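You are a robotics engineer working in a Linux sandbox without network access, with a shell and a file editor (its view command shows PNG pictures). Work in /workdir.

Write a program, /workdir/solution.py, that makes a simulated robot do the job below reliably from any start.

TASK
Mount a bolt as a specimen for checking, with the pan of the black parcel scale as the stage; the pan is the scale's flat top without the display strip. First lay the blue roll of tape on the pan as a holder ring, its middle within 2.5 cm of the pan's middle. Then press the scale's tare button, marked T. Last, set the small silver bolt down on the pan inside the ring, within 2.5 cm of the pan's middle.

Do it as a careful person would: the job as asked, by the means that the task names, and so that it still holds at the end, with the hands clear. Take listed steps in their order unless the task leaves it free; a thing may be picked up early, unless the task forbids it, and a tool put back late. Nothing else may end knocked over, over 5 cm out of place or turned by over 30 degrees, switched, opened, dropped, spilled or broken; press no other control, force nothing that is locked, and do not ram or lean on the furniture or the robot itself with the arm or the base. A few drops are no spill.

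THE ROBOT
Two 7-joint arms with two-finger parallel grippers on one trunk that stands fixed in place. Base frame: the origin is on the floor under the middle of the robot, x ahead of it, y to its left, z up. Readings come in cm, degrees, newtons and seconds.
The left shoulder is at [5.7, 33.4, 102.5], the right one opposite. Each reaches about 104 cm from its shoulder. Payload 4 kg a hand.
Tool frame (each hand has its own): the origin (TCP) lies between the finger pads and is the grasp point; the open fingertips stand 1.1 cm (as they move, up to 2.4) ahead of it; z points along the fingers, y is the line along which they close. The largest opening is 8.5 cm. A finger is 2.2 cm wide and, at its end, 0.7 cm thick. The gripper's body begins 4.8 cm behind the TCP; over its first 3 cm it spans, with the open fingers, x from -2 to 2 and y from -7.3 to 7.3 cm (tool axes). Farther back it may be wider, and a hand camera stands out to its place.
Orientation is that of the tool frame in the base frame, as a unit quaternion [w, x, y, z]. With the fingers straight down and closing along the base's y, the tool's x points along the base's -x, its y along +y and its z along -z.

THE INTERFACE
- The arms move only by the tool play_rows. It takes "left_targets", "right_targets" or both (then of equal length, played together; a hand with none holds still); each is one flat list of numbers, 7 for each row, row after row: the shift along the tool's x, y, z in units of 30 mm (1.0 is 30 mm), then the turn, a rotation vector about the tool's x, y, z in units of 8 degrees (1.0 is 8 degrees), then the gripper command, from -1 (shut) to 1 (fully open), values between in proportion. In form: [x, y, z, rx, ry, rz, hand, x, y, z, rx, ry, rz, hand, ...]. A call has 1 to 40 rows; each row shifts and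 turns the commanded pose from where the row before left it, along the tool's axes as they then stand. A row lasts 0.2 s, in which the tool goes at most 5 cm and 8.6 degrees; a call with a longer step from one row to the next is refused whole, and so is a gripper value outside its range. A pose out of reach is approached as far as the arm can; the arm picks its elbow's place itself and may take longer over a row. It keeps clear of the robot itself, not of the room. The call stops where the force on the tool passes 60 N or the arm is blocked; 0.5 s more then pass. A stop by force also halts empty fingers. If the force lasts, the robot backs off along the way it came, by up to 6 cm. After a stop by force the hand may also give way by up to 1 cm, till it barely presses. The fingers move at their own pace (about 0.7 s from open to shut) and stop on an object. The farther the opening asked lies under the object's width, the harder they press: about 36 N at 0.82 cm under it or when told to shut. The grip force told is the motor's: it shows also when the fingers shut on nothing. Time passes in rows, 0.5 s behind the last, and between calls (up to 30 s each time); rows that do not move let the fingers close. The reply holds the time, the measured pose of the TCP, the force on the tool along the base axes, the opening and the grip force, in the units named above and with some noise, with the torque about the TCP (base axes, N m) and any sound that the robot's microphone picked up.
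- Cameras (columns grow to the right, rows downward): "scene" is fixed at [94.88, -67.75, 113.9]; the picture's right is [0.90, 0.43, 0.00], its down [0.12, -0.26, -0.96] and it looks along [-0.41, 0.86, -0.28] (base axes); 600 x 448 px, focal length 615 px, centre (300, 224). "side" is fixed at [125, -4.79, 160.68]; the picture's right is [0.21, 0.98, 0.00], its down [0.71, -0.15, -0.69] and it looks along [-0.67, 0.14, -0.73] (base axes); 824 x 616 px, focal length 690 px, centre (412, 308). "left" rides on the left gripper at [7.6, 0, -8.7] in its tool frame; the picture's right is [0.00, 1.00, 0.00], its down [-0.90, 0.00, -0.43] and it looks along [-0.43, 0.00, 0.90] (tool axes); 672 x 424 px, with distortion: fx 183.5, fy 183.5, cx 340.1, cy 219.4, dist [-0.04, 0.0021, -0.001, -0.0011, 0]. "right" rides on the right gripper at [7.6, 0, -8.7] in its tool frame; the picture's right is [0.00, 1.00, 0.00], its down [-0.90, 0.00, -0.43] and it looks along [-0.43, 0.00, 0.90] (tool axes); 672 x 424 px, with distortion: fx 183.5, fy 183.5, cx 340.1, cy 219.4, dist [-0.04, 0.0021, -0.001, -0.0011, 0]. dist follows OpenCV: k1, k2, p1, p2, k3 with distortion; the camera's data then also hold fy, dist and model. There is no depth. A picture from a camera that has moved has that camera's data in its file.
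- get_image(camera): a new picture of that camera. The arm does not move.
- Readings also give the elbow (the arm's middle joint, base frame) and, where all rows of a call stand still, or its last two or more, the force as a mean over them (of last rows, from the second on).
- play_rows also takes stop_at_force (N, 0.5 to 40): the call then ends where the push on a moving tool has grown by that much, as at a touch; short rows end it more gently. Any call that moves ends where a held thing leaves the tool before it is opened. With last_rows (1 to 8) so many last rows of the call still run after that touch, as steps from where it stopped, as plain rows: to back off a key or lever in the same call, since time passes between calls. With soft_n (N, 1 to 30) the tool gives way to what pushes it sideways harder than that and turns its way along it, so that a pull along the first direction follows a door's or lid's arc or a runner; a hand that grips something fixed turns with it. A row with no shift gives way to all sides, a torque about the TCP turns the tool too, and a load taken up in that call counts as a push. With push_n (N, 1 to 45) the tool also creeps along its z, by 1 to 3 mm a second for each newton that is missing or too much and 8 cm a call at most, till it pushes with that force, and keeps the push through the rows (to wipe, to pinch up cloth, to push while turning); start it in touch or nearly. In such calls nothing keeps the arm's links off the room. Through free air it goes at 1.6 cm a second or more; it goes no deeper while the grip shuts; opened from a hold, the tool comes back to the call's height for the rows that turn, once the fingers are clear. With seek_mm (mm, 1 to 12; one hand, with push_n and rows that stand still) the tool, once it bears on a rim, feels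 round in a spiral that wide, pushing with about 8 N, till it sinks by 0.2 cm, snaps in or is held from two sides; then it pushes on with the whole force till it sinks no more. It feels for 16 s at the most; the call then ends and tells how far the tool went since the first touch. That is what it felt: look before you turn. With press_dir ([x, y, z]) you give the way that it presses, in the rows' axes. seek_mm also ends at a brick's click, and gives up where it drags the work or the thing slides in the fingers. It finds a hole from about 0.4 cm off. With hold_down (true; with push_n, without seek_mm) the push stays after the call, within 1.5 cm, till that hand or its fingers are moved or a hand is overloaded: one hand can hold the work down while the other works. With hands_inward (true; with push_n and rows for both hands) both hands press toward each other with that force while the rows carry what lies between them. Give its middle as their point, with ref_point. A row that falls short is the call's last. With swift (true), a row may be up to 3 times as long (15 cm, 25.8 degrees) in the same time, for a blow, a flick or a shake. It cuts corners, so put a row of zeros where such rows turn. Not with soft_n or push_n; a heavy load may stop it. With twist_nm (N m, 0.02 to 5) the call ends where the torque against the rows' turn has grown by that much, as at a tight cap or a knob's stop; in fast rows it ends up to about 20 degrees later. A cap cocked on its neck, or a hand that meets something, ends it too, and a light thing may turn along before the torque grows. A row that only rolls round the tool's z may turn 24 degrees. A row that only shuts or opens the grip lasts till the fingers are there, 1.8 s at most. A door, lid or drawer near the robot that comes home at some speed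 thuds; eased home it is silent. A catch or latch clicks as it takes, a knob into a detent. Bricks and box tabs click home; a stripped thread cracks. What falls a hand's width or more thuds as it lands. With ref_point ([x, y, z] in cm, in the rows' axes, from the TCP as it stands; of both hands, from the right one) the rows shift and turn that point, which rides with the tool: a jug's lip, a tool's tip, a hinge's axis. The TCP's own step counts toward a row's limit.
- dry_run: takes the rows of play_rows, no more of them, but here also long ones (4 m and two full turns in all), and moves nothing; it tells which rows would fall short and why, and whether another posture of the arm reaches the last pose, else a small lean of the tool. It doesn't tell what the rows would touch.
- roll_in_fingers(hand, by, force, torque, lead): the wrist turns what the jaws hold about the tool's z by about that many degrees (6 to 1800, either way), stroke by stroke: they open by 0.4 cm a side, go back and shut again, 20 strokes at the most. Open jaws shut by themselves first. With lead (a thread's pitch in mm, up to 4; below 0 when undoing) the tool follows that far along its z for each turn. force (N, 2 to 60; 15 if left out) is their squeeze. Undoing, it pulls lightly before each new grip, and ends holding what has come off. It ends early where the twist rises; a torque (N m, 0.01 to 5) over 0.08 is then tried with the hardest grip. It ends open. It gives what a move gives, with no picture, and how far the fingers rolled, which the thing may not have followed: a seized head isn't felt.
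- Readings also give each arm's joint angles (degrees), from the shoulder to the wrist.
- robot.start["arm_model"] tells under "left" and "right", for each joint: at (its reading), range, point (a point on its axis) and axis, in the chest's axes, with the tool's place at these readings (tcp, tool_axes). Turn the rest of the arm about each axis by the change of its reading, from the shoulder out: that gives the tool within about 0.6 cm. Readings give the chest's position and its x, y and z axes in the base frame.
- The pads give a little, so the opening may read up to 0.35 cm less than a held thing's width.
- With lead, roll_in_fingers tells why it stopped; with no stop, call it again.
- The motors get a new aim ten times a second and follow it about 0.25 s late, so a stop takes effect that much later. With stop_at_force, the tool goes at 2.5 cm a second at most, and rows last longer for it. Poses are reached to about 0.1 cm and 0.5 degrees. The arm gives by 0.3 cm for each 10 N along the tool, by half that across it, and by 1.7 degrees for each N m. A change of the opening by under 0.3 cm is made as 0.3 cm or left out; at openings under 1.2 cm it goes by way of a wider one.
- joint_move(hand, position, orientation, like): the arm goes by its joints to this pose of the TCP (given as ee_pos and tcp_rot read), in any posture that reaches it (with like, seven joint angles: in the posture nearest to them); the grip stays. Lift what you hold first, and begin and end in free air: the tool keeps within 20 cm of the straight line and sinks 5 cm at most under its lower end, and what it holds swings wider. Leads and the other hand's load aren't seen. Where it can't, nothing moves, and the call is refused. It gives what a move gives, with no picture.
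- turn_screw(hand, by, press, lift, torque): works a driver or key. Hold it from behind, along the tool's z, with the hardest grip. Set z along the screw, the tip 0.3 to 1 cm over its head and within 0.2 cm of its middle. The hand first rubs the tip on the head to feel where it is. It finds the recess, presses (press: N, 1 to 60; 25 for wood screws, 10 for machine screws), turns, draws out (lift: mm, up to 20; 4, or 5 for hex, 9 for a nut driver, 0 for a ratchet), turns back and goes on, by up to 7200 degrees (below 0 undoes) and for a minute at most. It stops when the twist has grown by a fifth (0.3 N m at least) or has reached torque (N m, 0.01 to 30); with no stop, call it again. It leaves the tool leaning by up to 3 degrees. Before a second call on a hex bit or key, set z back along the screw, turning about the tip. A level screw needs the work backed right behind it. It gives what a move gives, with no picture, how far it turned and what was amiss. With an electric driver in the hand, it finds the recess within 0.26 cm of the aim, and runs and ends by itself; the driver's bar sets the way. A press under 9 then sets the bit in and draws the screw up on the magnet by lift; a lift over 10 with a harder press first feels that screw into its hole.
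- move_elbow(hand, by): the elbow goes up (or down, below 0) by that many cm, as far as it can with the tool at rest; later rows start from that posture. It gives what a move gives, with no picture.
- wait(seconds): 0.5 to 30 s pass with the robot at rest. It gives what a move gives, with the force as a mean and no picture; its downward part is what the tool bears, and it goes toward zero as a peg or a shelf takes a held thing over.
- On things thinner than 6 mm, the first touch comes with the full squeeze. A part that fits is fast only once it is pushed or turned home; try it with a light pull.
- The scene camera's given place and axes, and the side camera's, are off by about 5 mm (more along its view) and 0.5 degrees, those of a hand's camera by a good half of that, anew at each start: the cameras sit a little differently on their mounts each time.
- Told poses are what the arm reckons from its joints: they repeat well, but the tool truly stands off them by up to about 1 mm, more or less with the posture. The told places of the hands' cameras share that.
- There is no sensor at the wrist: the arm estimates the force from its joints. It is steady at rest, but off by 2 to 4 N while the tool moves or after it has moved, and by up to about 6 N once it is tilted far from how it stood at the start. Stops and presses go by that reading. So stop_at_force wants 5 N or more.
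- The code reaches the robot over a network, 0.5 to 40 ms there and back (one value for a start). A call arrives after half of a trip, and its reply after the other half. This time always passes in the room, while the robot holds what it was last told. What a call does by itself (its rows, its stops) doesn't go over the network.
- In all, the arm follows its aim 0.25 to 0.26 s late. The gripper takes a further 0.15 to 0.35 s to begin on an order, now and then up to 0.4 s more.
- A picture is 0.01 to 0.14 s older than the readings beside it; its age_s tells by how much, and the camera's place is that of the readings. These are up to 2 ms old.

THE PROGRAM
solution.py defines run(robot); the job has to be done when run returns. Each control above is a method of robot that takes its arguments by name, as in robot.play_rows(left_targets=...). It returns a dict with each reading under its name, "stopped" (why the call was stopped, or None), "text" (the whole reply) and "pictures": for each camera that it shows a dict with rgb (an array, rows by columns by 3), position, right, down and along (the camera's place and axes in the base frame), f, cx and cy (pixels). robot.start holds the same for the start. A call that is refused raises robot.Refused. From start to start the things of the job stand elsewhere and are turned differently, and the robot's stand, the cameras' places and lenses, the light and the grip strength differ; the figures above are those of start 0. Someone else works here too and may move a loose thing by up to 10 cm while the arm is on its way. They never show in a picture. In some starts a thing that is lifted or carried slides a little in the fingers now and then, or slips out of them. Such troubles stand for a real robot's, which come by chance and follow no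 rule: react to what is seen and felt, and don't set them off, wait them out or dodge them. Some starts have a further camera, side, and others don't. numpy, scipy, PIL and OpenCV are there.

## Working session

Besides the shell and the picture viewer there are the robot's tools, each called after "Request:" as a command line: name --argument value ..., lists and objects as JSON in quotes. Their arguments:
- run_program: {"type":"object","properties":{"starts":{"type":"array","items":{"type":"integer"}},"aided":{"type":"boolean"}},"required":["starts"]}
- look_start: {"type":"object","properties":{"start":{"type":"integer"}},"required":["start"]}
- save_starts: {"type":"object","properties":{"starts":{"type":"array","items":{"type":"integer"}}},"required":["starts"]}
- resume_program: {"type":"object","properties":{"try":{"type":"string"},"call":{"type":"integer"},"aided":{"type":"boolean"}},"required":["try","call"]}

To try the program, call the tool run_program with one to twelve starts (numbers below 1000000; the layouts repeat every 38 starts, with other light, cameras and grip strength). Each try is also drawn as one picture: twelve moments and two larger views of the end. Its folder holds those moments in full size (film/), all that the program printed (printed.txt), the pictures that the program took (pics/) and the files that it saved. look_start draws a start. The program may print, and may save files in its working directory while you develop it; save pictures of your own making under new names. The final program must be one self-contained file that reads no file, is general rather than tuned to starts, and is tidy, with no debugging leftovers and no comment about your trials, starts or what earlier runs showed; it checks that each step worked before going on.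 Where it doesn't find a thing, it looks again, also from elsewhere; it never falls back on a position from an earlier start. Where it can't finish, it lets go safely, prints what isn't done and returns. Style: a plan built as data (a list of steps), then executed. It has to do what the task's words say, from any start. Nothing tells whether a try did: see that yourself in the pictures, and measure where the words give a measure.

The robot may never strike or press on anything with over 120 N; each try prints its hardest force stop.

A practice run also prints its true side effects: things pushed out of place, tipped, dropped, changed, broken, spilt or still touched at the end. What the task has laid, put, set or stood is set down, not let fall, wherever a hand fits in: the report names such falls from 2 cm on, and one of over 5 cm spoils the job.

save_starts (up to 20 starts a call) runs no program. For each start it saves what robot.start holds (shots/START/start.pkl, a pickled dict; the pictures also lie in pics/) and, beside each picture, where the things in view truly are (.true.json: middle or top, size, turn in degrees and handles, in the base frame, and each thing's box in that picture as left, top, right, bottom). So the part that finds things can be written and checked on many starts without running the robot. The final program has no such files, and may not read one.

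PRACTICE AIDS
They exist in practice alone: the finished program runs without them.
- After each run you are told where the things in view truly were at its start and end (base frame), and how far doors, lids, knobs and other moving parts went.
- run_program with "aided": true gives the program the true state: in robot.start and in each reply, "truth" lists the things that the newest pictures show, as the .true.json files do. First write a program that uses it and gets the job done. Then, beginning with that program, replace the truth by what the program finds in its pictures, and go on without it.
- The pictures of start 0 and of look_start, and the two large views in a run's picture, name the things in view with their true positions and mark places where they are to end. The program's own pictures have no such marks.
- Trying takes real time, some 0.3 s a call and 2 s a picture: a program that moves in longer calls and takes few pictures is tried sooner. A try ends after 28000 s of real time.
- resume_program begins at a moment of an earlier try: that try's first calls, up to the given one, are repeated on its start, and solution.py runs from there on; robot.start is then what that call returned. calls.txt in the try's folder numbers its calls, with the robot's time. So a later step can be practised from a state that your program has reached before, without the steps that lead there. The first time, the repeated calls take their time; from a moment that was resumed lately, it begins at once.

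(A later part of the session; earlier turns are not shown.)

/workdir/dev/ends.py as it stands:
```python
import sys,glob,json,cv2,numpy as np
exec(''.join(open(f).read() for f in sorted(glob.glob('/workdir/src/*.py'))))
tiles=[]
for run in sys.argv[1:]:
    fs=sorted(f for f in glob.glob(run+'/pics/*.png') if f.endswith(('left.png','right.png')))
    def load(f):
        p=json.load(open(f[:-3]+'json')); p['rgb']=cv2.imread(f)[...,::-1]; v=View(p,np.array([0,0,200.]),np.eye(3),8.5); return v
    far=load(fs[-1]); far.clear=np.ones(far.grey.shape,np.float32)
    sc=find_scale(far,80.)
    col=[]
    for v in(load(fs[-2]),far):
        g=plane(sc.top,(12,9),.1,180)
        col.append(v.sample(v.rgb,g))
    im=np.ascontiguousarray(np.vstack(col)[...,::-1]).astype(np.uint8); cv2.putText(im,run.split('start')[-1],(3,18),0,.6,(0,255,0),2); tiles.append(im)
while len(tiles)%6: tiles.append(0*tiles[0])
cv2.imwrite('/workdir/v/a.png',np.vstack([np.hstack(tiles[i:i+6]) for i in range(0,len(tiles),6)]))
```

```bash
cd /workdir && python - <<'E'
import cv2,numpy as np,glob
r='runs/012_start116/pics/'
ims=[cv2.imread(r+n+'.png') for n in('024_left','026_left','028_left','032_left')]
cv2.imwrite('v/a.png',np.vstack([np.hstack(ims[:2]),np.hstack(ims[2:])]))
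E
grep -h -A2 "touch 12" runs/008_start5*/log.txt | cut -c1-330 | head -50
```

```text
  #35 play_rows left 18 touch 12 t 58.0 [66.64, -7.5, 84.42] F [-0.4, -2.4, 0.9] w 0.0 J [31, 54, -6, 62, 7, 44, -4] ['heard: click', 'stopped in row 18 (left hand): the force on the tool changed by as much as was asked; the commanded pose now l']
    lower_to_touch -> -0.23345059033532323
look_at ['[70.62 -1.88 81.68]', '3']
--
  #24 play_rows left 18 touch 12 t 43.6 [61.76, -7.67, 84.6] F [0.7, 0.0, 1.7] w 0.0 J [26, 51, -19, 72, 23, 40, -15] ['heard: click', 'stopped in row 18 (left hand): the force on the tool changed by as much as was asked; the commanded pose now l']
    lower_to_touch -> -0.28307657548810994
look_at ['[65.81 -2.07 81.85]', '3']
--
  #30 play_rows left 18 touch 12 t 49.9 [61.84, -7.67, 84.59] F [0.6, 1.0, 1.1] w 0.0 J [31, 50, -10, 72, 12, 39, -8] ['heard: click', 'stopped in row 18 (left hand): the force on the tool changed by as much as was asked; the commanded pose now l']
    lower_to_touch -> -0.2871367349977163
look_at ['[66.   -2.1  81.79]', '3']
--
  #30 play_rows left 18 touch 12 t 48.7 [56.67, 2.45, 84.51] F [-0.3, 0.8, 0.9] w 0.0 J [30, 38, -2, 96, 3, 26, -2] ['heard: click', 'stopped in row 17 (left hand): the force on the tool changed by as much as was asked; the commanded pose now l']
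    lower_to_touch -> -0.30920774831815834
look_at ['[60.61  7.93 81.89]', '3']
--
  #24 play_rows left 19 touch 12 t 44.6 [66.55, -7.63, 84.51] F [-1.6, -2.2, 0.9] w 0.0 J [28, 55, -12, 61, 14, 45, -8] ['heard: click', 'stopped in row 18 (left hand): the force on the tool changed by as much as was asked; the commanded pose now l']
    lower_to_touch -> -0.2682277596450433
look_at ['[70.6  -2.05 81.78]', '3']
--
  #25 play_rows right 18 touch 12 t 48.9 [71.62, -17.3, 84.38] F [0.2, 0.4, 2.1] w 0.0 J [2, 49, -21, 76, 25, 38, -17] ['heard: click', 'stopped in row 18 (right hand): the force on the tool changed by as much as was asked; the commanded pose now ']
    lower_to_touch -> -0.4010159859445537
look_at ['[ 75.63 -11.92  81.79]', '3']
--
  #30 play_rows left 18 touch 12 t 50.5 [71.58, -2.62, 84.59] F [-2.1, 1.3, 2.2] w 0.0 J [24, 57, -9, 56, 10, 48, -6] ['heard: click', 'stopped in row 18 (left hand): the force on the tool changed by as much as was asked; the commanded pose now l']
    lower_to_touch -> -0.3689277247300282
look_at ['[75.61  2.9  81.99]', '3']
--
  #35 play_rows left 19 touch 12 t 58.5 [61.64, 2.39, 84.51] F [-0.5, 0.8, 2.1] w 0.0 J [25, 43, -6, 86, 8, 32, -6] ['heard: click', 'stopped in row 19 (left hand): the force on the tool changed by as much as was asked; the commanded pose now l']
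    lower_to_touch -> -0.3531103981968471
look_at ['[65.67  7.97 81.89]', '3']
--
  #24 play_rows left 18 touch 12 t 45.7 [71.64, -7.55, 84.46] F [-1.2, -0.5, 3.1] w 0.0 J [29, 61, -8, 47, 10, 52, -5] ['heard: click', 'stopped in row 18 (left hand): the force on the tool changed by as much as was asked; the commanded pose now l']
    lower_to_touch -> -0.2536027461735131
look_at ['[75.67 -1.99 81.75]', '3']
--
  #25 play_rows right 18 touch 12 t 46.7 [61.63, -17.47, 84.52] F [-0.5, -0.5, 2.6] w 0.0 J [5, 38, -16, 99, 23, 25, -20] ['heard: click', 'stopped in row 17 (right hand): the force on the tool changed by as much as was asked; the commanded pose now ']
    lower_to_touch -> -0.18976285035346052
look_at ['[ 65.66 -12.1   81.75]', '3']
```

View /workdir/v/a.png

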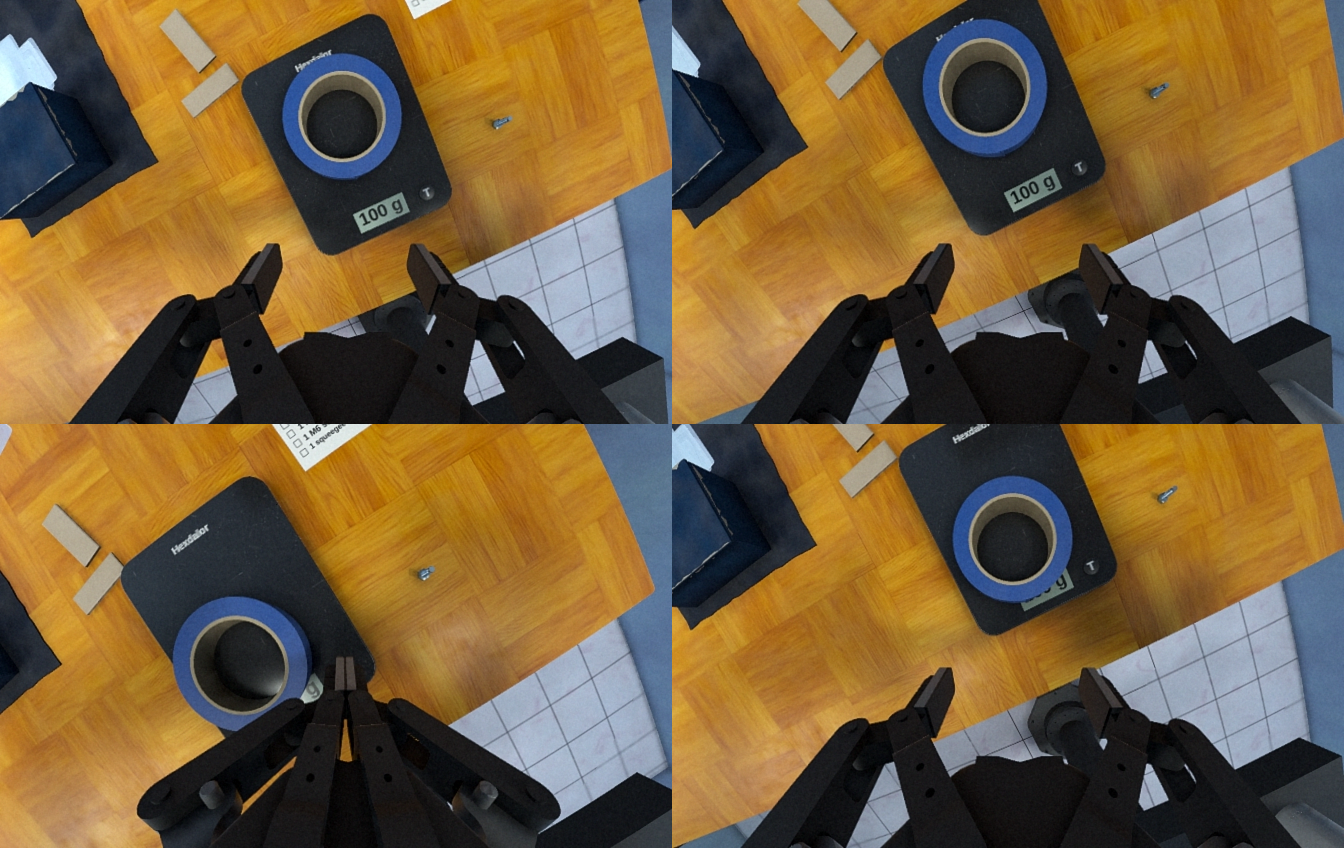

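Request:
run_program --starts '[126,127,128,129,130,131,132,133,134,135,136,137]'

```text
start 126: the program ran to its end; ended at 69 s after 43 calls; force stops 0; side effects: none; picture: runs/013_start126/film.png
truly, at the start (base frame, cm): masking tape middle [70.0, 18.0, 81.2], turned -90.0 degrees; parcel scale pan top [76.8, -2.0, 81.8], turned -90.0 degrees; parcel scale tare button middle [66.4, -7.5, 81.9], slid to -0.0 (shut 0.0, open 0.2); bolt middle [70.0, -19.0, 81.0], turned -90.0 degrees
truly, at the end (base frame, cm): masking tape middle [76.8, -2.0, 83.0], turned -102.0 degrees; parcel scale pan top [76.8, -2.0, 81.8], turned -90.0 degrees; parcel scale tare button middle [66.4, -7.5, 81.9], slid to -0.0 (shut 0.0, open 0.2); bolt middle [76.8, -2.1, 82.8], turned -89.0 degrees
truly, parts that move: parcel scale tare button slides from 0 (shut) to 2 (open) mm: -0 at the start, -0 to 1.7 on the way, -0 at the end; navy box lid turns from 0 (shut) to 150 (open) degrees: -0 at the start, -0 to -0 on the way, -0 at the end
Done: the ring is 0.0 cm and the bolt 0.2 cm from the middle of the tared pan.

start 127: the program ran to its end; ended at 70 s after 43 calls; force stops 0; side effects: none; picture: runs/013_start127/film.png
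truly, at the start (base frame, cm): masking tape middle [65.0, 18.0, 81.2], turned -90.0 degrees; parcel scale pan top [71.8, -2.0, 81.8], turned -90.0 degrees; parcel scale tare button middle [61.4, -7.5, 81.9], slid to -0.0 (shut 0.0, open 0.2); bolt middle [65.0, -19.0, 81.0], turned -90.0 degrees; parcel scale middle [70.0, -2.0, 80.9], turned -90.0 degrees
truly, at the end (base frame, cm): masking tape middle [71.9, -2.0, 83.0], turned -103.0 degrees; parcel scale pan top [71.8, -2.0, 81.8], turned -90.0 degrees; parcel scale tare button middle [61.4, -7.5, 81.9], slid to -0.0 (shut 0.0, open 0.2); bolt middle [72.0, -1.9, 82.8], turned -86.0 degrees; navy box lid middle [84.9, 33.2, 83.9], turned to -0.0 degrees (shut 0.0, open 150.0); parcel scale middle [70.0, -2.0, 80.9], turned -90.0 degrees; navy box middle [85.1, 33.2, 82.0], turned -88.0 degrees; packing slip middle [83.5, -19.5, 80.0], turned -87.0 degrees
truly, parts that move: parcel scale tare button slides from 0 (shut) to 2 (open) mm: -0 at the start, -0 to 1.5 on the way, -0 at the end; navy box lid turns from 0 (shut) to 150 (open) degrees: -0 at the start, -0 to -0 on the way, -0 at the end
Done: the ring is 0.2 cm and the bolt 0.3 cm from the middle of the tared pan.

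start 128: the program ran to its end; ended at 70 s after 43 calls; force stops 0; side effects: none; picture: runs/013_start128/film.png
truly, at the start (base frame, cm): masking tape middle [65.0, 18.0, 81.2], turned -90.0 degrees; parcel scale pan top [71.8, -2.0, 81.8], turned -90.0 degrees; parcel scale tare button middle [61.4, -7.5, 81.9], slid to -0.0 (shut 0.0, open 0.2); bolt middle [65.0, -19.0, 81.0], turned -90.0 degrees; parcel scale middle [70.0, -2.0, 80.9], turned -90.0 degrees
truly, at the end (base frame, cm): masking tape middle [71.9, -2.1, 83.0], turned -103.0 degrees; parcel scale pan top [71.8, -2.0, 81.8], turned -90.0 degrees; parcel scale tare button middle [61.4, -7.5, 81.9], slid to -0.0 (shut 0.0, open 0.2); bolt middle [72.0, -2.0, 82.8], turned -87.0 degrees; navy box lid middle [84.9, 33.2, 83.9], turned to -0.0 degrees (shut 0.0, open 150.0); parcel scale middle [70.0, -2.0, 80.9], turned -90.0 degrees; navy box middle [85.1, 33.2, 82.0], turned -88.0 degrees; packing slip middle [83.5, -19.5, 80.0], turned -87.0 degrees
truly, parts that move: parcel scale tare button slides from 0 (shut) to 2 (open) mm: -0 at the start, -0 to 0.9 on the way, -0 at the end; navy box lid turns from 0 (shut) to 150 (open) degrees: -0 at the start, -0 to -0 on the way, -0 at the end
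Done: the ring is 0.2 cm and the bolt 0.4 cm from the middle of the tared pan.

start 129: the program ran to its end; ended at 77 s after 50 calls; force stops 0; side effects: none; picture: runs/013_start129/film.png
truly, at the start (base frame, cm): masking tape middle [60.0, 28.0, 81.2], turned -90.0 degrees; parcel scale pan top [66.8, 8.0, 81.8], turned -90.0 degrees; parcel scale tare button middle [56.4, 2.5, 81.9], slid to -0.0 (shut 0.0, open 0.2); bolt middle [60.0, -9.0, 81.0], turned -90.0 degrees; parcel scale middle [65.0, 8.0, 80.9], turned -90.0 degrees; cardboard offcut middle [77.5, 20.0, 80.1], turned -80.0 degrees; navy box lid middle [79.9, 43.2, 83.9], turned to -0.0 degrees (shut 0.0, open 150.0); packing slip middle [78.5, -9.5, 80.0], turned -87.0 degrees; navy box middle [80.1, 43.2, 82.0], turned -88.0 degrees
truly, at the end (base frame, cm): masking tape middle [66.9, 8.0, 83.0], turned -107.0 degrees; parcel scale pan top [66.8, 8.0, 81.8], turned -90.0 degrees; parcel scale tare button middle [56.4, 2.5, 81.9], slid to -0.0 (shut 0.0, open 0.2); bolt middle [66.9, 8.0, 82.8], turned -79.0 degrees; parcel scale middle [65.0, 8.0, 80.9], turned -90.0 degrees; cardboard offcut middle [77.5, 20.0, 80.1], turned -80.0 degrees; navy box lid middle [79.9, 43.2, 83.9], turned to -0.0 degrees (shut 0.0, open 150.0); ink pad middle [83.0, -23.5, 80.8], turned -90.0 degrees; navy box middle [80.1, 43.2, 82.0], turned -88.0 degrees; packing slip middle [78.5, -9.5, 80.0], turned -87.0 degrees; cardboard offcut middle [83.6, 19.8, 80.1], turned 15.0 degrees
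truly, parts that move: parcel scale tare button slides from 0 (shut) to 2 (open) mm: -0 at the start, -0 to 1.6 on the way, -0 at the end; navy box lid turns from 0 (shut) to 150 (open) degrees: -0 at the start, -0 to -0 on the way, -0 at the end
Done: the ring is 0.3 cm and the bolt 0.2 cm from the middle of the tared pan.

start 130: the program ran to its end; ended at 77 s after 49 calls; force stops 0; side effects: none; picture: runs/013_start130/film.png
truly, at the start (base frame, cm): masking tape middle [70.0, 18.0, 81.2], turned -90.0 degrees; parcel scale pan top [76.8, -2.0, 81.8], turned -90.0 degrees; parcel scale tare button middle [66.4, -7.5, 81.9], slid to -0.0 (shut 0.0, open 0.2); bolt middle [70.0, -19.0, 81.0], turned -90.0 degrees; parcel scale middle [75.0, -2.0, 80.9], turned -90.0 degrees; cardboard offcut middle [87.5, 10.0, 80.1], turned -80.0 degrees
truly, at the end (base frame, cm): masking tape middle [76.8, -2.0, 83.0], turned -108.0 degrees; parcel scale pan top [76.8, -2.0, 81.8], turned -90.0 degrees; parcel scale tare button middle [66.4, -7.5, 81.9], slid to -0.0 (shut 0.0, open 0.2); bolt middle [76.9, -2.0, 82.8], turned -91.0 degrees
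truly, parts that move: parcel scale tare button slides from 0 (shut) to 2 (open) mm: -0 at the start, -0 to 1.6 on the way, -0 at the end; navy box lid turns from 0 (shut) to 150 (open) degrees: -0 at the start, -0 to -0 on the way, -0 at the end
Done: the ring is 0.2 cm and the bolt 0.4 cm from the middle of the tared pan.

start 131: the program ran to its end; ended at 69 s after 43 calls; force stops 0; side effects: none; picture: runs/013_start131/film.png
truly, at the start (base frame, cm): masking tape middle [75.0, 8.0, 81.2], turned -90.0 degrees; parcel scale pan top [81.8, -12.0, 81.8], turned -90.0 degrees; parcel scale tare button middle [71.4, -17.5, 81.9], slid to -0.0 (shut 0.0, open 0.2); bolt middle [75.0, -29.0, 81.0], turned -90.0 degrees
truly, at the end (base frame, cm): masking tape middle [81.7, -12.2, 83.0], turned -105.0 degrees; parcel scale pan top [81.8, -12.0, 81.8], turned -90.0 degrees; parcel scale tare button middle [71.4, -17.5, 81.9], slid to -0.0 (shut 0.0, open 0.2); bolt middle [81.7, -12.0, 82.8], turned -79.0 degrees; parcel scale middle [80.0, -12.0, 80.9], turned -90.0 degrees
truly, parts that move: parcel scale tare button slides from 0 (shut) to 2 (open) mm: -0 at the start, -0 to 1.2 on the way, -0 at the end; navy box lid turns from 0 (shut) to 150 (open) degrees: -0 at the start, -0 to -0 on the way, -0 at the end
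Done: the ring is 0.2 cm and the bolt 0.1 cm from the middle of the tared pan.

start 132: the program ran to its end; ended at 76 s after 49 calls; force stops 0; side effects: none; picture: runs/013_start132/film.png
truly, at the start (base frame, cm): masking tape middle [75.0, 23.0, 81.2], turned -90.0 degrees; parcel scale pan top [81.8, 3.0, 81.8], turned -90.0 degrees; parcel scale tare button middle [71.4, -2.5, 81.9], slid to -0.0 (shut 0.0, open 0.2); bolt middle [75.0, -14.0, 81.0], turned -90.0 degrees
truly, at the end (base frame, cm): masking tape middle [81.8, 3.1, 83.0], turned -110.0 degrees; parcel scale pan top [81.8, 3.0, 81.8], turned -90.0 degrees; parcel scale tare button middle [71.4, -2.5, 81.9], slid to -0.0 (shut 0.0, open 0.2); bolt middle [81.8, 3.0, 82.8], turned -83.0 degrees
truly, parts that move: parcel scale tare button slides from 0 (shut) to 2 (open) mm: -0 at the start, -0 to 0.7 on the way, -0 at the end; navy box lid turns from 0 (shut) to 150 (open) degrees: -0 at the start, -0 to -0 on the way, -0 at the end
Done: the ring is 0.4 cm and the bolt 0.4 cm from the middle of the tared pan.

start 133: the program ran to its end; ended at 72 s after 43 calls; force stops 0; side effects: none; picture: runs/013_start133/film.png
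truly, at the start (base frame, cm): masking tape middle [65.0, 28.0, 81.2], turned -90.0 degrees; parcel scale pan top [71.8, 8.0, 81.8], turned -90.0 degrees; parcel scale tare button middle [61.4, 2.5, 81.9], slid to -0.0 (shut 0.0, open 0.2); bolt middle [65.0, -9.0, 81.0], turned -90.0 degrees; parcel scale middle [70.0, 8.0, 80.9], turned -90.0 degrees; navy box lid middle [84.9, 43.2, 83.9], turned to -0.0 degrees (shut 0.0, open 150.0); cardboard offcut middle [82.5, 20.0, 80.1], turned -80.0 degrees; navy box middle [85.1, 43.2, 82.0], turned -88.0 degrees
truly, at the end (base frame, cm): masking tape middle [71.8, 8.1, 83.0], turned -105.0 degrees; parcel scale pan top [71.8, 8.0, 81.8], turned -90.0 degrees; parcel scale tare button middle [61.4, 2.5, 81.9], slid to -0.0 (shut 0.0, open 0.2); bolt middle [71.8, 8.1, 82.8], turned -80.0 degrees; parcel scale middle [70.0, 8.0, 80.9], turned -90.0 degrees; cardboard offcut middle [82.5, 20.0, 80.1], turned -80.0 degrees; navy box lid middle [84.9, 43.2, 83.9], turned to -0.0 degrees (shut 0.0, open 150.0)
truly, parts that move: parcel scale tare button slides from 0 (shut) to 2 (open) mm: -0 at the start, -0 to 1.3 on the way, -0 at the end; navy box lid turns from 0 (shut) to 150 (open) degrees: -0 at the start, -0 to -0 on the way, -0 at the end
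Done: the ring is 0.1 cm and the bolt 0.1 cm from the middle of the tared pan.

start 134: the program ran to its end; ended at 72 s after 46 calls; force stops 0; side effects: none; picture: runs/013_start134/film.png
truly, at the start (base frame, cm): masking tape middle [75.0, 18.0, 81.2], turned -90.0 degrees; parcel scale pan top [81.8, -2.0, 81.8], turned -90.0 degrees; parcel scale tare button middle [71.4, -7.5, 81.9], slid to -0.0 (shut 0.0, open 0.2); bolt middle [75.0, -19.0, 81.0], turned -90.0 degrees
truly, at the end (base frame, cm): masking tape middle [81.8, -2.0, 83.0], turned -101.0 degrees; parcel scale pan top [81.8, -2.0, 81.8], turned -90.0 degrees; parcel scale tare button middle [71.4, -7.5, 81.9], slid to -0.0 (shut 0.0, open 0.2); bolt middle [81.7, -2.1, 82.8], turned -89.0 degrees
truly, parts that move: parcel scale tare button slides from 0 (shut) to 2 (open) mm: -0 at the start, -0 to 1 on the way, -0 at the end; navy box lid turns from 0 (shut) to 150 (open) degrees: -0 at the start, -0 to -0 on the way, -0 at the end
Done: the ring is 0.1 cm and the bolt 0.2 cm from the middle of the tared pan.

start 135: the program ran to its end; ended at 71 s after 43 calls; force stops 0; side effects: none; picture: runs/013_start135/film.png
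truly, at the start (base frame, cm): masking tape middle [65.0, 8.0, 81.2], turned -90.0 degrees; parcel scale pan top [71.8, -12.0, 81.8], turned -90.0 degrees; parcel scale tare button middle [61.4, -17.5, 81.9], slid to -0.0 (shut 0.0, open 0.2); bolt middle [65.0, -29.0, 81.0], turned -90.0 degrees; parcel scale middle [70.0, -12.0, 80.9], turned -90.0 degrees
truly, at the end (base frame, cm): masking tape middle [71.7, -11.9, 83.0], turned -107.0 degrees; parcel scale pan top [71.8, -12.0, 81.8], turned -90.0 degrees; parcel scale tare button middle [61.4, -17.5, 81.9], slid to -0.0 (shut 0.0, open 0.2); bolt middle [71.7, -12.0, 82.8], turned -77.0 degrees; parcel scale middle [70.0, -12.0, 80.9], turned -90.0 degrees; navy box lid middle [84.9, 23.2, 83.9], turned to -0.0 degrees (shut 0.0, open 150.0); packing slip middle [83.5, -29.5, 80.0], turned -87.0 degrees; navy box middle [85.1, 23.2, 82.0], turned -88.0 degrees
truly, parts that move: parcel scale tare button slides from 0 (shut) to 2 (open) mm: -0 at the start, -0 to 1.6 on the way, -0 at the end; navy box lid turns from 0 (shut) to 150 (open) degrees: -0 at the start, -0 to -0 on the way, -0 at the end
Done: the ring is 0.4 cm and the bolt 0.0 cm from the middle of the tared pan.

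start 136: the program ran to its end; ended at 67 s after 42 calls; force stops 0; side effects: none; picture: runs/013_start136/film.png
truly, at the start (base frame, cm): masking tape middle [80.0, 28.0, 81.2], turned -90.0 degrees; parcel scale pan top [86.8, 8.0, 81.8], turned -90.0 degrees; parcel scale tare button middle [76.4, 2.5, 81.9], slid to -0.0 (shut 0.0, open 0.2); bolt middle [80.0, -9.0, 81.0], turned -90.0 degrees
truly, at the end (base frame, cm): masking tape middle [86.7, 8.2, 83.0], turned -104.0 degrees; parcel scale pan top [86.8, 8.0, 81.8], turned -90.0 degrees; parcel scale tare button middle [76.4, 2.5, 81.9], slid to -0.0 (shut 0.0, open 0.2); bolt middle [86.7, 8.0, 82.8], turned -82.0 degrees
truly, parts that move: parcel scale tare button slides from 0 (shut) to 2 (open) mm: -0 at the start, -0 to 1.2 on the way, -0 at the end; navy box lid turns from 0 (shut) to 150 (open) degrees: -0 at the start, -0 to -0 on the way, -0 at the end
Done: the ring is 0.3 cm and the bolt 0.1 cm from the middle of the tared pan.

start 137: the program ran to its end; ended at 70 s after 43 calls; force stops 0; side effects: none; picture: runs/013_start137/film.png
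truly, at the start (base frame, cm): masking tape middle [65.0, 28.0, 81.2], turned -90.0 degrees; parcel scale pan top [71.8, 8.0, 81.8], turned -90.0 degrees; parcel scale tare button middle [61.4, 2.5, 81.9], slid to -0.0 (shut 0.0, open 0.2); bolt middle [65.0, -9.0, 81.0], turned -90.0 degrees; parcel scale middle [70.0, 8.0, 80.9], turned -90.0 degrees; packing slip middle [83.5, -9.5, 80.0], turned -87.0 degrees; ink pad middle [88.0, -23.5, 80.8], turned -90.0 degrees
truly, at the end (base frame, cm): masking tape middle [71.8, 8.2, 83.0], turned -106.0 degrees; parcel scale pan top [71.8, 8.0, 81.8], turned -90.0 degrees; parcel scale tare button middle [61.4, 2.5, 81.9], slid to -0.0 (shut 0.0, open 0.2); bolt middle [71.9, 8.1, 82.8], turned -80.0 degrees; parcel scale middle [70.0, 8.0, 80.9], turned -90.0 degrees; cardboard offcut middle [82.5, 20.0, 80.1], turned -80.0 degrees; navy box lid middle [84.9, 43.2, 83.9], turned to -0.0 degrees (shut 0.0, open 150.0)
truly, parts that move: parcel scale tare button slides from 0 (shut) to 2 (open) mm: -0 at the start, -0 to 1.3 on the way, -0 at the end; navy box lid turns from 0 (shut) to 150 (open) degrees: -0 at the start, -0 to -0 on the way, -0 at the end
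Done: the ring is 0.2 cm and the bolt 0.2 cm from the middle of the tared pan.
```

```bash
cd /workdir && python dev/ends.py runs/013_start*
```

```text
(no output)
```

View /workdir/v/a.png

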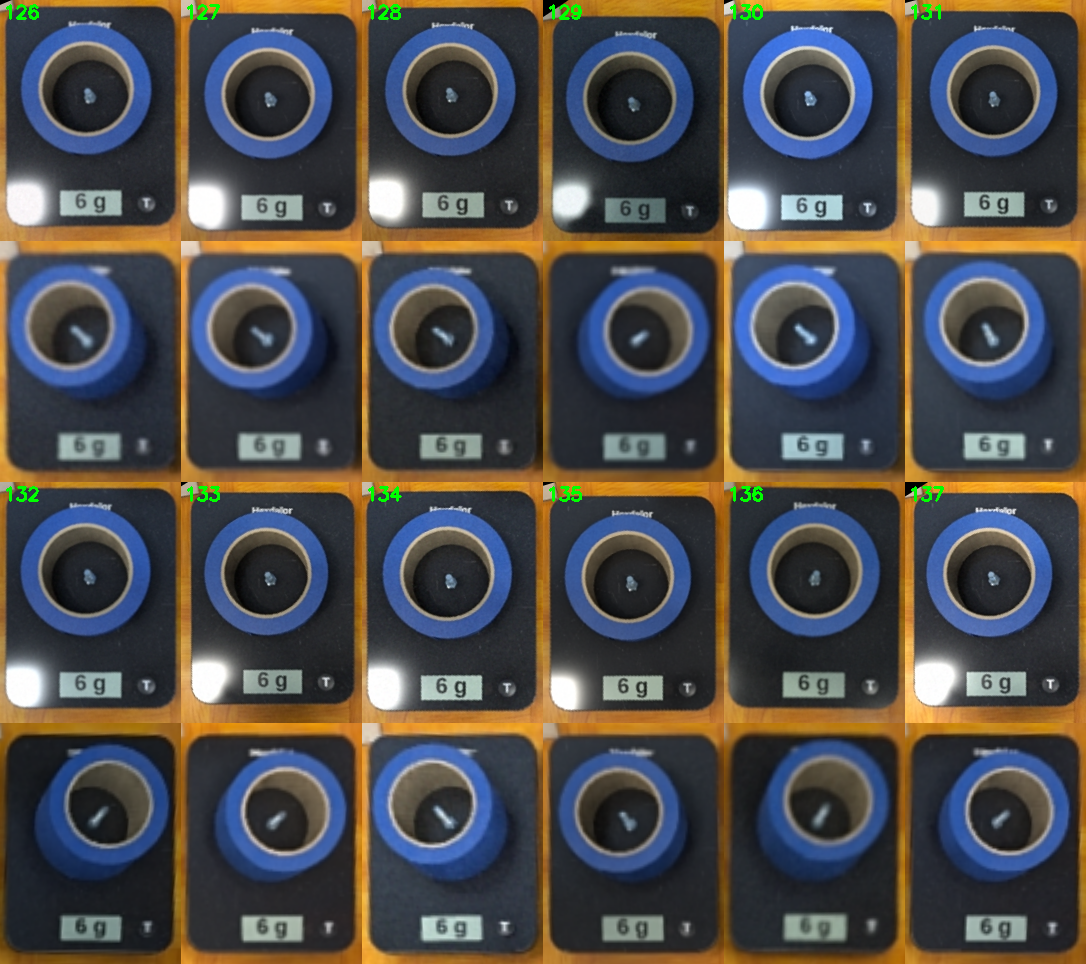

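Request:
run_program --starts '[138,139,140,141,142,143,144,145,146,147,148,149]'

```text
start 138: the program ran to its end; ended at 100 s after 71 calls; force stops 0; side effects: none; picture: runs/014_start138/film.png
truly, at the start (base frame, cm): masking tape middle [60.0, 13.0, 81.2], turned -90.0 degrees; parcel scale pan top [66.8, -7.0, 81.8], turned -90.0 degrees; parcel scale tare button middle [56.4, -12.5, 81.9], slid to -0.0 (shut 0.0, open 0.2); bolt middle [60.0, -24.0, 81.0], turned -90.0 degrees; parcel scale middle [65.0, -7.0, 80.9], turned -90.0 degrees; packing slip middle [78.5, -24.5, 80.0], turned -87.0 degrees; cardboard offcut middle [77.5, 5.0, 80.1], turned -80.0 degrees; ink pad middle [83.0, -38.5, 80.8], turned -90.0 degrees; marker pen middle [86.5, -24.5, 80.9], turned -82.0 degrees; navy box lid middle [79.9, 28.2, 83.9], turned to -0.0 degrees (shut 0.0, open 150.0)
truly, at the end (base frame, cm): masking tape middle [66.7, -6.9, 83.0], turned -113.0 degrees; parcel scale pan top [66.8, -7.0, 81.8], turned -90.0 degrees; parcel scale tare button middle [56.4, -12.5, 81.9], slid to -0.0 (shut 0.0, open 0.2); bolt middle [66.8, -6.8, 82.8], turned -78.0 degrees; parcel scale middle [65.0, -7.0, 80.9], turned -90.0 degrees; navy box lid middle [79.9, 28.2, 83.9], turned to -0.0 degrees (shut 0.0, open 150.0); packing slip middle [78.5, -24.5, 80.0], turned -87.0 degrees; navy box middle [80.1, 28.2, 82.0], turned -88.0 degrees; ink pad middle [83.0, -38.5, 80.8], turned -90.0 degrees; nut middle [80.1, 42.0, 80.9], turned 167.0 degrees; paint brush middle [82.6, 40.1, 83.2], turned -165.0 degrees; nut middle [80.6, 44.0, 80.4], turned -154.0 degrees
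truly, parts that move: parcel scale tare button slides from 0 (shut) to 2 (open) mm: -0 at the start, -0 to 1.6 on the way, -0 at the end; navy box lid turns from 0 (shut) to 150 (open) degrees: -0 at the start, -0 to -0 on the way, -0 at the end
lay ring: the ring has slid toward the fingertips
lay ring: stopped in row 7 (left hand): the held thing left the tool
Done: the ring is 0.2 cm and the bolt 0.4 cm from the middle of the tared pan.

start 139: the program ran to its end; ended at 84 s after 54 calls; force stops 0; side effects: none; picture: runs/014_start139/film.png
truly, at the start (base frame, cm): masking tape middle [60.0, 28.0, 81.2], turned -90.0 degrees; parcel scale pan top [66.8, 8.0, 81.8], turned -90.0 degrees; parcel scale tare button middle [56.4, 2.5, 81.9], slid to -0.0 (shut 0.0, open 0.2); bolt middle [60.0, -9.0, 81.0], turned -90.0 degrees; parcel scale middle [65.0, 8.0, 80.9], turned -90.0 degrees; packing slip middle [78.5, -9.5, 80.0], turned -87.0 degrees; ink pad middle [83.0, -23.5, 80.8], turned -90.0 degrees; cardboard offcut middle [77.5, 20.0, 80.1], turned -80.0 degrees; marker pen middle [86.5, -9.5, 80.9], turned -82.0 degrees; navy box lid middle [79.9, 43.2, 83.9], turned to -0.0 degrees (shut 0.0, open 150.0); navy box middle [80.1, 43.2, 82.0], turned -88.0 degrees; cardboard offcut middle [83.6, 19.8, 80.1], turned 15.0 degrees
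truly, at the end (base frame, cm): masking tape middle [66.8, 8.2, 83.0], turned -106.0 degrees; parcel scale pan top [66.8, 8.0, 81.8], turned -90.0 degrees; parcel scale tare button middle [56.4, 2.5, 81.9], slid to -0.0 (shut 0.0, open 0.2); bolt middle [66.9, 8.2, 82.8], turned -80.0 degrees; parcel scale middle [65.0, 8.0, 80.9], turned -90.0 degrees; cardboard offcut middle [77.5, 20.0, 80.1], turned -80.0 degrees; navy box lid middle [79.9, 43.2, 83.9], turned to -0.0 degrees (shut 0.0, open 150.0); ink pad middle [83.0, -23.5, 80.8], turned -90.0 degrees; navy box middle [80.1, 43.2, 82.0], turned -88.0 degrees; packing slip middle [78.5, -9.5, 80.0], turned -87.0 degrees; cardboard offcut middle [83.6, 19.8, 80.1], turned 15.0 degrees
truly, parts that move: parcel scale tare button slides from 0 (shut) to 2 (open) mm: -0 at the start, -0 to 1 on the way, -0 at the end; navy box lid turns from 0 (shut) to 150 (open) degrees: -0 at the start, -0 to -0 on the way, -0 at the end
lay ring: stopped in row 13 (left hand): the held thing left the tool
Done: the ring is 0.1 cm and the bolt 0.3 cm from the middle of the tared pan.

start 140: the program ran to its end; ended at 80 s after 52 calls; force stops 0; side effects: none; picture: runs/014_start140/film.png
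truly, at the start (base frame, cm): masking tape middle [65.0, 28.0, 81.2], turned -90.0 degrees; parcel scale pan top [71.8, 8.0, 81.8], turned -90.0 degrees; parcel scale tare button middle [61.4, 2.5, 81.9], slid to -0.0 (shut 0.0, open 0.2); bolt middle [65.0, -9.0, 81.0], turned -90.0 degrees; parcel scale middle [70.0, 8.0, 80.9], turned -90.0 degrees
truly, at the end (base frame, cm): masking tape middle [71.7, 8.2, 83.0], turned -105.0 degrees; parcel scale pan top [71.8, 8.0, 81.8], turned -90.0 degrees; parcel scale tare button middle [61.4, 2.5, 81.9], slid to -0.0 (shut 0.0, open 0.2); bolt middle [71.8, 8.2, 82.8], turned -81.0 degrees; parcel scale middle [70.0, 8.0, 80.9], turned -90.0 degrees; cardboard offcut middle [82.5, 20.0, 80.1], turned -80.0 degrees; navy box lid middle [84.9, 43.2, 83.9], turned to -0.0 degrees (shut 0.0, open 150.0)
truly, parts that move: parcel scale tare button slides from 0 (shut) to 2 (open) mm: -0 at the start, -0 to 1 on the way, -0 at the end; navy box lid turns from 0 (shut) to 150 (open) degrees: -0 at the start, -0 to -0 on the way, -0 at the end
lay ring: stopped in row 2 (left hand): the held thing left the tool
Done: the ring is 0.1 cm and the bolt 0.2 cm from the middle of the tared pan.

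start 141: the program ran to its end; ended at 74 s after 49 calls; force stops 0; side effects: none; picture: runs/014_start141/film.png
truly, at the start (base frame, cm): masking tape middle [60.0, 13.0, 81.2], turned -90.0 degrees; parcel scale pan top [66.8, -7.0, 81.8], turned -90.0 degrees; parcel scale tare button middle [56.4, -12.5, 81.9], slid to -0.0 (shut 0.0, open 0.2); bolt middle [60.0, -24.0, 81.0], turned -90.0 degrees; parcel scale middle [65.0, -7.0, 80.9], turned -90.0 degrees; navy box lid middle [79.9, 28.2, 83.9], turned to -0.0 degrees (shut 0.0, open 150.0); cardboard offcut middle [77.5, 5.0, 80.1], turned -80.0 degrees; navy box middle [80.1, 28.2, 82.0], turned -88.0 degrees; cardboard offcut middle [83.6, 4.8, 80.1], turned 15.0 degrees; packing slip middle [78.5, -24.5, 80.0], turned -87.0 degrees; nut middle [80.0, 40.7, 80.4], turned -133.0 degrees; ink pad middle [83.0, -38.5, 80.8], turned -90.0 degrees; paint brush middle [82.6, 40.1, 83.2], turned -165.0 degrees
truly, at the end (base frame, cm): masking tape middle [66.8, -6.9, 83.0], turned -102.0 degrees; parcel scale pan top [66.8, -7.0, 81.8], turned -90.0 degrees; parcel scale tare button middle [56.4, -12.5, 81.9], slid to -0.0 (shut 0.0, open 0.2); bolt middle [66.9, -6.8, 82.8], turned -91.0 degrees; parcel scale middle [65.0, -7.0, 80.9], turned -90.0 degrees; navy box lid middle [79.9, 28.2, 83.9], turned to -0.0 degrees (shut 0.0, open 150.0); packing slip middle [78.5, -24.5, 80.0], turned -87.0 degrees; navy box middle [80.1, 28.2, 82.0], turned -88.0 degrees; nut middle [80.0, 40.7, 80.4], turned -133.0 degrees; nut middle [80.1, 42.0, 80.9], turned 167.0 degrees; ink pad middle [83.0, -38.5, 80.8], turned -90.0 degrees; paint brush middle [82.6, 40.1, 83.2], turned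 -165.0 degrees; nut middle [80.4, 44.9, 80.9], turned 11.0 degrees; nut middle [80.6, 44.0, 80.4], turned -154.0 degrees; nut middle [82.2, 43.1, 80.7], turned 26.0 degrees
truly, parts that move: parcel scale tare button slides from 0 (shut) to 2 (open) mm: -0 at the start, -0 to 1 on the way, -0 at the end; navy box lid turns from 0 (shut) to 150 (open) degrees: -0 at the start, -0 to -0 on the way, -0 at the end
Done: the ring is 0.2 cm and the bolt 0.3 cm from the middle of the tared pan.

start 142: the program ran to its end; ended at 77 s after 48 calls; force stops 0; side effects: none; picture: runs/014_start142/film.png
truly, at the start (base frame, cm): masking tape middle [65.0, 28.0, 81.2], turned -90.0 degrees; parcel scale pan top [71.8, 8.0, 81.8], turned -90.0 degrees; parcel scale tare button middle [61.4, 2.5, 81.9], slid to -0.0 (shut 0.0, open 0.2); bolt middle [65.0, -9.0, 81.0], turned -90.0 degrees; parcel scale middle [70.0, 8.0, 80.9], turned -90.0 degrees; packing slip middle [83.5, -9.5, 80.0], turned -87.0 degrees; ink pad middle [88.0, -23.5, 80.8], turned -90.0 degrees; marker pen middle [91.5, -9.5, 80.9], turned -82.0 degrees
truly, at the end (base frame, cm): masking tape middle [71.8, 8.1, 83.0], turned -110.0 degrees; parcel scale pan top [71.8, 8.0, 81.8], turned -90.0 degrees; parcel scale tare button middle [61.4, 2.5, 81.9], slid to -0.0 (shut 0.0, open 0.2); bolt middle [71.8, 8.0, 82.8], turned -80.0 degrees; parcel scale middle [70.0, 8.0, 80.9], turned -90.0 degrees; cardboard offcut middle [82.5, 20.0, 80.1], turned -80.0 degrees; navy box lid middle [84.9, 43.2, 83.9], turned to -0.0 degrees (shut 0.0, open 150.0)
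truly, parts that move: parcel scale tare button slides from 0 (shut) to 2 (open) mm: -0 at the start, -0 to 1.1 on the way, -0 at the end; navy box lid turns from 0 (shut) to 150 (open) degrees: -0 at the start, -0 to -0 on the way, -0 at the end
Done: the ring is 0.1 cm and the bolt 0.2 cm from the middle of the tared pan.

start 143: the program ran to its end; ended at 78 s after 50 calls; force stops 0; side effects: none; picture: runs/014_start143/film.png
truly, at the start (base frame, cm): masking tape middle [75.0, 13.0, 81.2], turned -90.0 degrees; parcel scale pan top [81.8, -7.0, 81.8], turned -90.0 degrees; parcel scale tare button middle [71.4, -12.5, 81.9], slid to -0.0 (shut 0.0, open 0.2); bolt middle [75.0, -24.0, 81.0], turned -90.0 degrees
truly, at the end (base frame, cm): masking tape middle [81.9, -7.1, 83.0], turned -102.0 degrees; parcel scale pan top [81.8, -7.0, 81.8], turned -90.0 degrees; parcel scale tare button middle [71.4, -12.5, 81.9], slid to -0.0 (shut 0.0, open 0.2); bolt middle [81.9, -7.1, 82.8], turned -81.0 degrees
truly, parts that move: parcel scale tare button slides from 0 (shut) to 2 (open) mm: -0 at the start, -0 to 1.4 on the way, -0 at the end; navy box lid turns from 0 (shut) to 150 (open) degrees: -0 at the start, -0 to -0 on the way, -0 at the end
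Done: the ring is 0.1 cm and the bolt 0.4 cm from the middle of the tared pan.

start 144: the program ran to its end; ended at 66 s after 42 calls; force stops 0; side effects: none; picture: runs/014_start144/film.png
truly, at the start (base frame, cm): masking tape middle [70.0, 28.0, 81.2], turned -90.0 degrees; parcel scale pan top [76.8, 8.0, 81.8], turned -90.0 degrees; parcel scale tare button middle [66.4, 2.5, 81.9], slid to -0.0 (shut 0.0, open 0.2); bolt middle [70.0, -9.0, 81.0], turned -90.0 degrees
truly, at the end (base frame, cm): masking tape middle [76.8, 8.1, 83.0], turned -106.0 degrees; parcel scale pan top [76.8, 8.0, 81.8], turned -90.0 degrees; parcel scale tare button middle [66.4, 2.5, 81.9], slid to -0.0 (shut 0.0, open 0.2); bolt middle [76.8, 8.1, 82.8], turned -87.0 degrees; parcel scale middle [75.0, 8.0, 80.9], turned -90.0 degrees
truly, parts that move: parcel scale tare button slides from 0 (shut) to 2 (open) mm: -0 at the start, -0 to 1 on the way, -0 at the end; navy box lid turns from 0 (shut) to 150 (open) degrees: -0 at the start, -0 to -0 on the way, -0 at the end
Done: the ring is 0.1 cm and the bolt 0.2 cm from the middle of the tared pan.

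start 145: the program ran to its end; ended at 73 s after 44 calls; force stops 0; side effects: none; picture: runs/014_start145/film.png
truly, at the start (base frame, cm): masking tape middle [70.0, 13.0, 81.2], turned -90.0 degrees; parcel scale pan top [76.8, -7.0, 81.8], turned -90.0 degrees; parcel scale tare button middle [66.4, -12.5, 81.9], slid to -0.0 (shut 0.0, open 0.2); bolt middle [70.0, -24.0, 81.0], turned -90.0 degrees; parcel scale middle [75.0, -7.0, 80.9], turned -90.0 degrees; cardboard offcut middle [87.5, 5.0, 80.1], turned -80.0 degrees; navy box lid middle [89.9, 28.2, 83.9], turned to -0.0 degrees (shut 0.0, open 150.0); navy box middle [90.1, 28.2, 82.0], turned -88.0 degrees
truly, at the end (base frame, cm): masking tape middle [76.6, -6.5, 83.0], turned -99.0 degrees; parcel scale pan top [76.8, -7.0, 81.8], turned -90.0 degrees; parcel scale tare button middle [66.4, -12.5, 81.9], slid to -0.0 (shut 0.0, open 0.2); bolt middle [76.5, -6.8, 82.8], turned -79.0 degrees; parcel scale middle [75.0, -7.0, 80.9], turned -90.0 degrees
truly, parts that move: parcel scale tare button slides from 0 (shut) to 2 (open) mm: -0 at the start, -0 to 1.6 on the way, -0 at the end; navy box lid turns from 0 (shut) to 150 (open) degrees: -0 at the start, -0 to -0 on the way, -0 at the end
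Done: the ring is 0.7 cm and the bolt 0.5 cm from the middle of the tared pan.

start 146: the program ran to its end; ended at 72 s after 43 calls; force stops 0; side effects: none; picture: runs/014_start146/film.png
truly, at the start (base frame, cm): masking tape middle [80.0, 18.0, 81.2], turned -90.0 degrees; parcel scale pan top [86.8, -2.0, 81.8], turned -90.0 degrees; parcel scale tare button middle [76.4, -7.5, 81.9], slid to -0.0 (shut 0.0, open 0.2); bolt middle [80.0, -19.0, 81.0], turned -90.0 degrees; parcel scale middle [85.0, -2.0, 80.9], turned -90.0 degrees
truly, at the end (base frame, cm): masking tape middle [86.7, -1.9, 83.0], turned -102.0 degrees; parcel scale pan top [86.8, -2.0, 81.8], turned -90.0 degrees; parcel scale tare button middle [76.4, -7.5, 81.9], slid to -0.0 (shut 0.0, open 0.2); bolt middle [86.8, -1.9, 82.8], turned -82.0 degrees
truly, parts that move: parcel scale tare button slides from 0 (shut) to 2 (open) mm: -0 at the start, -0 to 1.3 on the way, -0 at the end; navy box lid turns from 0 (shut) to 150 (open) degrees: -0 at the start, -0 to -0 on the way, -0 at the end
Done: the ring is 0.3 cm and the bolt 0.5 cm from the middle of the tared pan.

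start 147: the program ran to its end; ended at 74 s after 44 calls; force stops 0; side effects: none; picture: runs/014_start147/film.png
truly, at the start (base frame, cm): masking tape middle [80.0, 13.0, 81.2], turned -90.0 degrees; parcel scale pan top [86.8, -7.0, 81.8], turned -90.0 degrees; parcel scale tare button middle [76.4, -12.5, 81.9], slid to -0.0 (shut 0.0, open 0.2); bolt middle [80.0, -24.0, 81.0], turned -90.0 degrees
truly, at the end (base frame, cm): masking tape middle [86.7, -6.9, 83.0], turned -102.0 degrees; parcel scale pan top [86.8, -7.0, 81.8], turned -90.0 degrees; parcel scale tare button middle [76.4, -12.5, 81.9], slid to -0.0 (shut 0.0, open 0.2); bolt middle [86.8, -6.9, 82.8], turned -81.0 degrees
truly, parts that move: parcel scale tare button slides from 0 (shut) to 2 (open) mm: -0 at the start, -0 to 2 on the way, -0 at the end; navy box lid turns from 0 (shut) to 150 (open) degrees: -0 at the start, -0 to -0 on the way, -0 at the end
Done: the ring is 0.5 cm and the bolt 0.3 cm from the middle of the tared pan.

start 148: the program ran to its end; ended at 81 s after 54 calls; force stops 0; side effects: none; picture: runs/014_start148/film.png
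truly, at the start (base frame, cm): masking tape middle [70.0, 23.0, 81.2], turned -90.0 degrees; parcel scale pan top [76.8, 3.0, 81.8], turned -90.0 degrees; parcel scale tare button middle [66.4, -2.5, 81.9], slid to -0.0 (shut 0.0, open 0.2); bolt middle [70.0, -14.0, 81.0], turned -90.0 degrees; parcel scale middle [75.0, 3.0, 80.9], turned -90.0 degrees; packing slip middle [88.5, -14.5, 80.0], turned -87.0 degrees
truly, at the end (base frame, cm): masking tape middle [76.7, 3.0, 83.0], turned -104.0 degrees; parcel scale pan top [76.8, 3.0, 81.8], turned -90.0 degrees; parcel scale tare button middle [66.4, -2.5, 81.9], slid to -0.0 (shut 0.0, open 0.2); bolt middle [76.6, 3.1, 82.8], turned -82.0 degrees
truly, parts that move: parcel scale tare button slides from 0 (shut) to 2 (open) mm: -0 at the start, -0 to 1.1 on the way, -0 at the end; navy box lid turns from 0 (shut) to 150 (open) degrees: -0 at the start, -0 to -0 on the way, -0 at the end
lay ring: stopped in row 12 (left hand): the held thing left the tool
Done: the ring is 0.1 cm and the bolt 0.3 cm from the middle of the tared pan.

start 149: the program ran to its end; ended at 72 s after 43 calls; force stops 0; side effects: none; picture: runs/014_start149/film.png
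truly, at the start (base frame, cm): masking tape middle [65.0, 28.0, 81.2], turned -90.0 degrees; parcel scale pan top [71.8, 8.0, 81.8], turned -90.0 degrees; parcel scale tare button middle [61.4, 2.5, 81.9], slid to -0.0 (shut 0.0, open 0.2); bolt middle [65.0, -9.0, 81.0], turned -90.0 degrees; parcel scale middle [70.0, 8.0, 80.9], turned -90.0 degrees; cardboard offcut middle [82.5, 20.0, 80.1], turned -80.0 degrees; navy box lid middle [84.9, 43.2, 83.9], turned to -0.0 degrees (shut 0.0, open 150.0)
truly, at the end (base frame, cm): masking tape middle [71.7, 8.1, 83.0], turned -104.0 degrees; parcel scale pan top [71.8, 8.0, 81.8], turned -90.0 degrees; parcel scale tare button middle [61.4, 2.5, 81.9], slid to -0.0 (shut 0.0, open 0.2); bolt middle [71.9, 8.1, 82.8], turned -80.0 degrees; parcel scale middle [70.0, 8.0, 80.9], turned -90.0 degrees; cardboard offcut middle [82.5, 20.0, 80.1], turned -80.0 degrees; navy box lid middle [84.9, 43.2, 83.9], turned to -0.0 degrees (shut 0.0, open 150.0)
truly, parts that move: parcel scale tare button slides from 0 (shut) to 2 (open) mm: -0 at the start, -0 to 1.6 on the way, -0 at the end; navy box lid turns from 0 (shut) to 150 (open) degrees: -0 at the start, -0 to -0 on the way, -0 at the end
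Done: the ring is 0.1 cm and the bolt 0.3 cm from the middle of the tared pan.
```

```bash
cd /workdir && python dev/ends.py runs/014_start*
```

```text
(no output)
```

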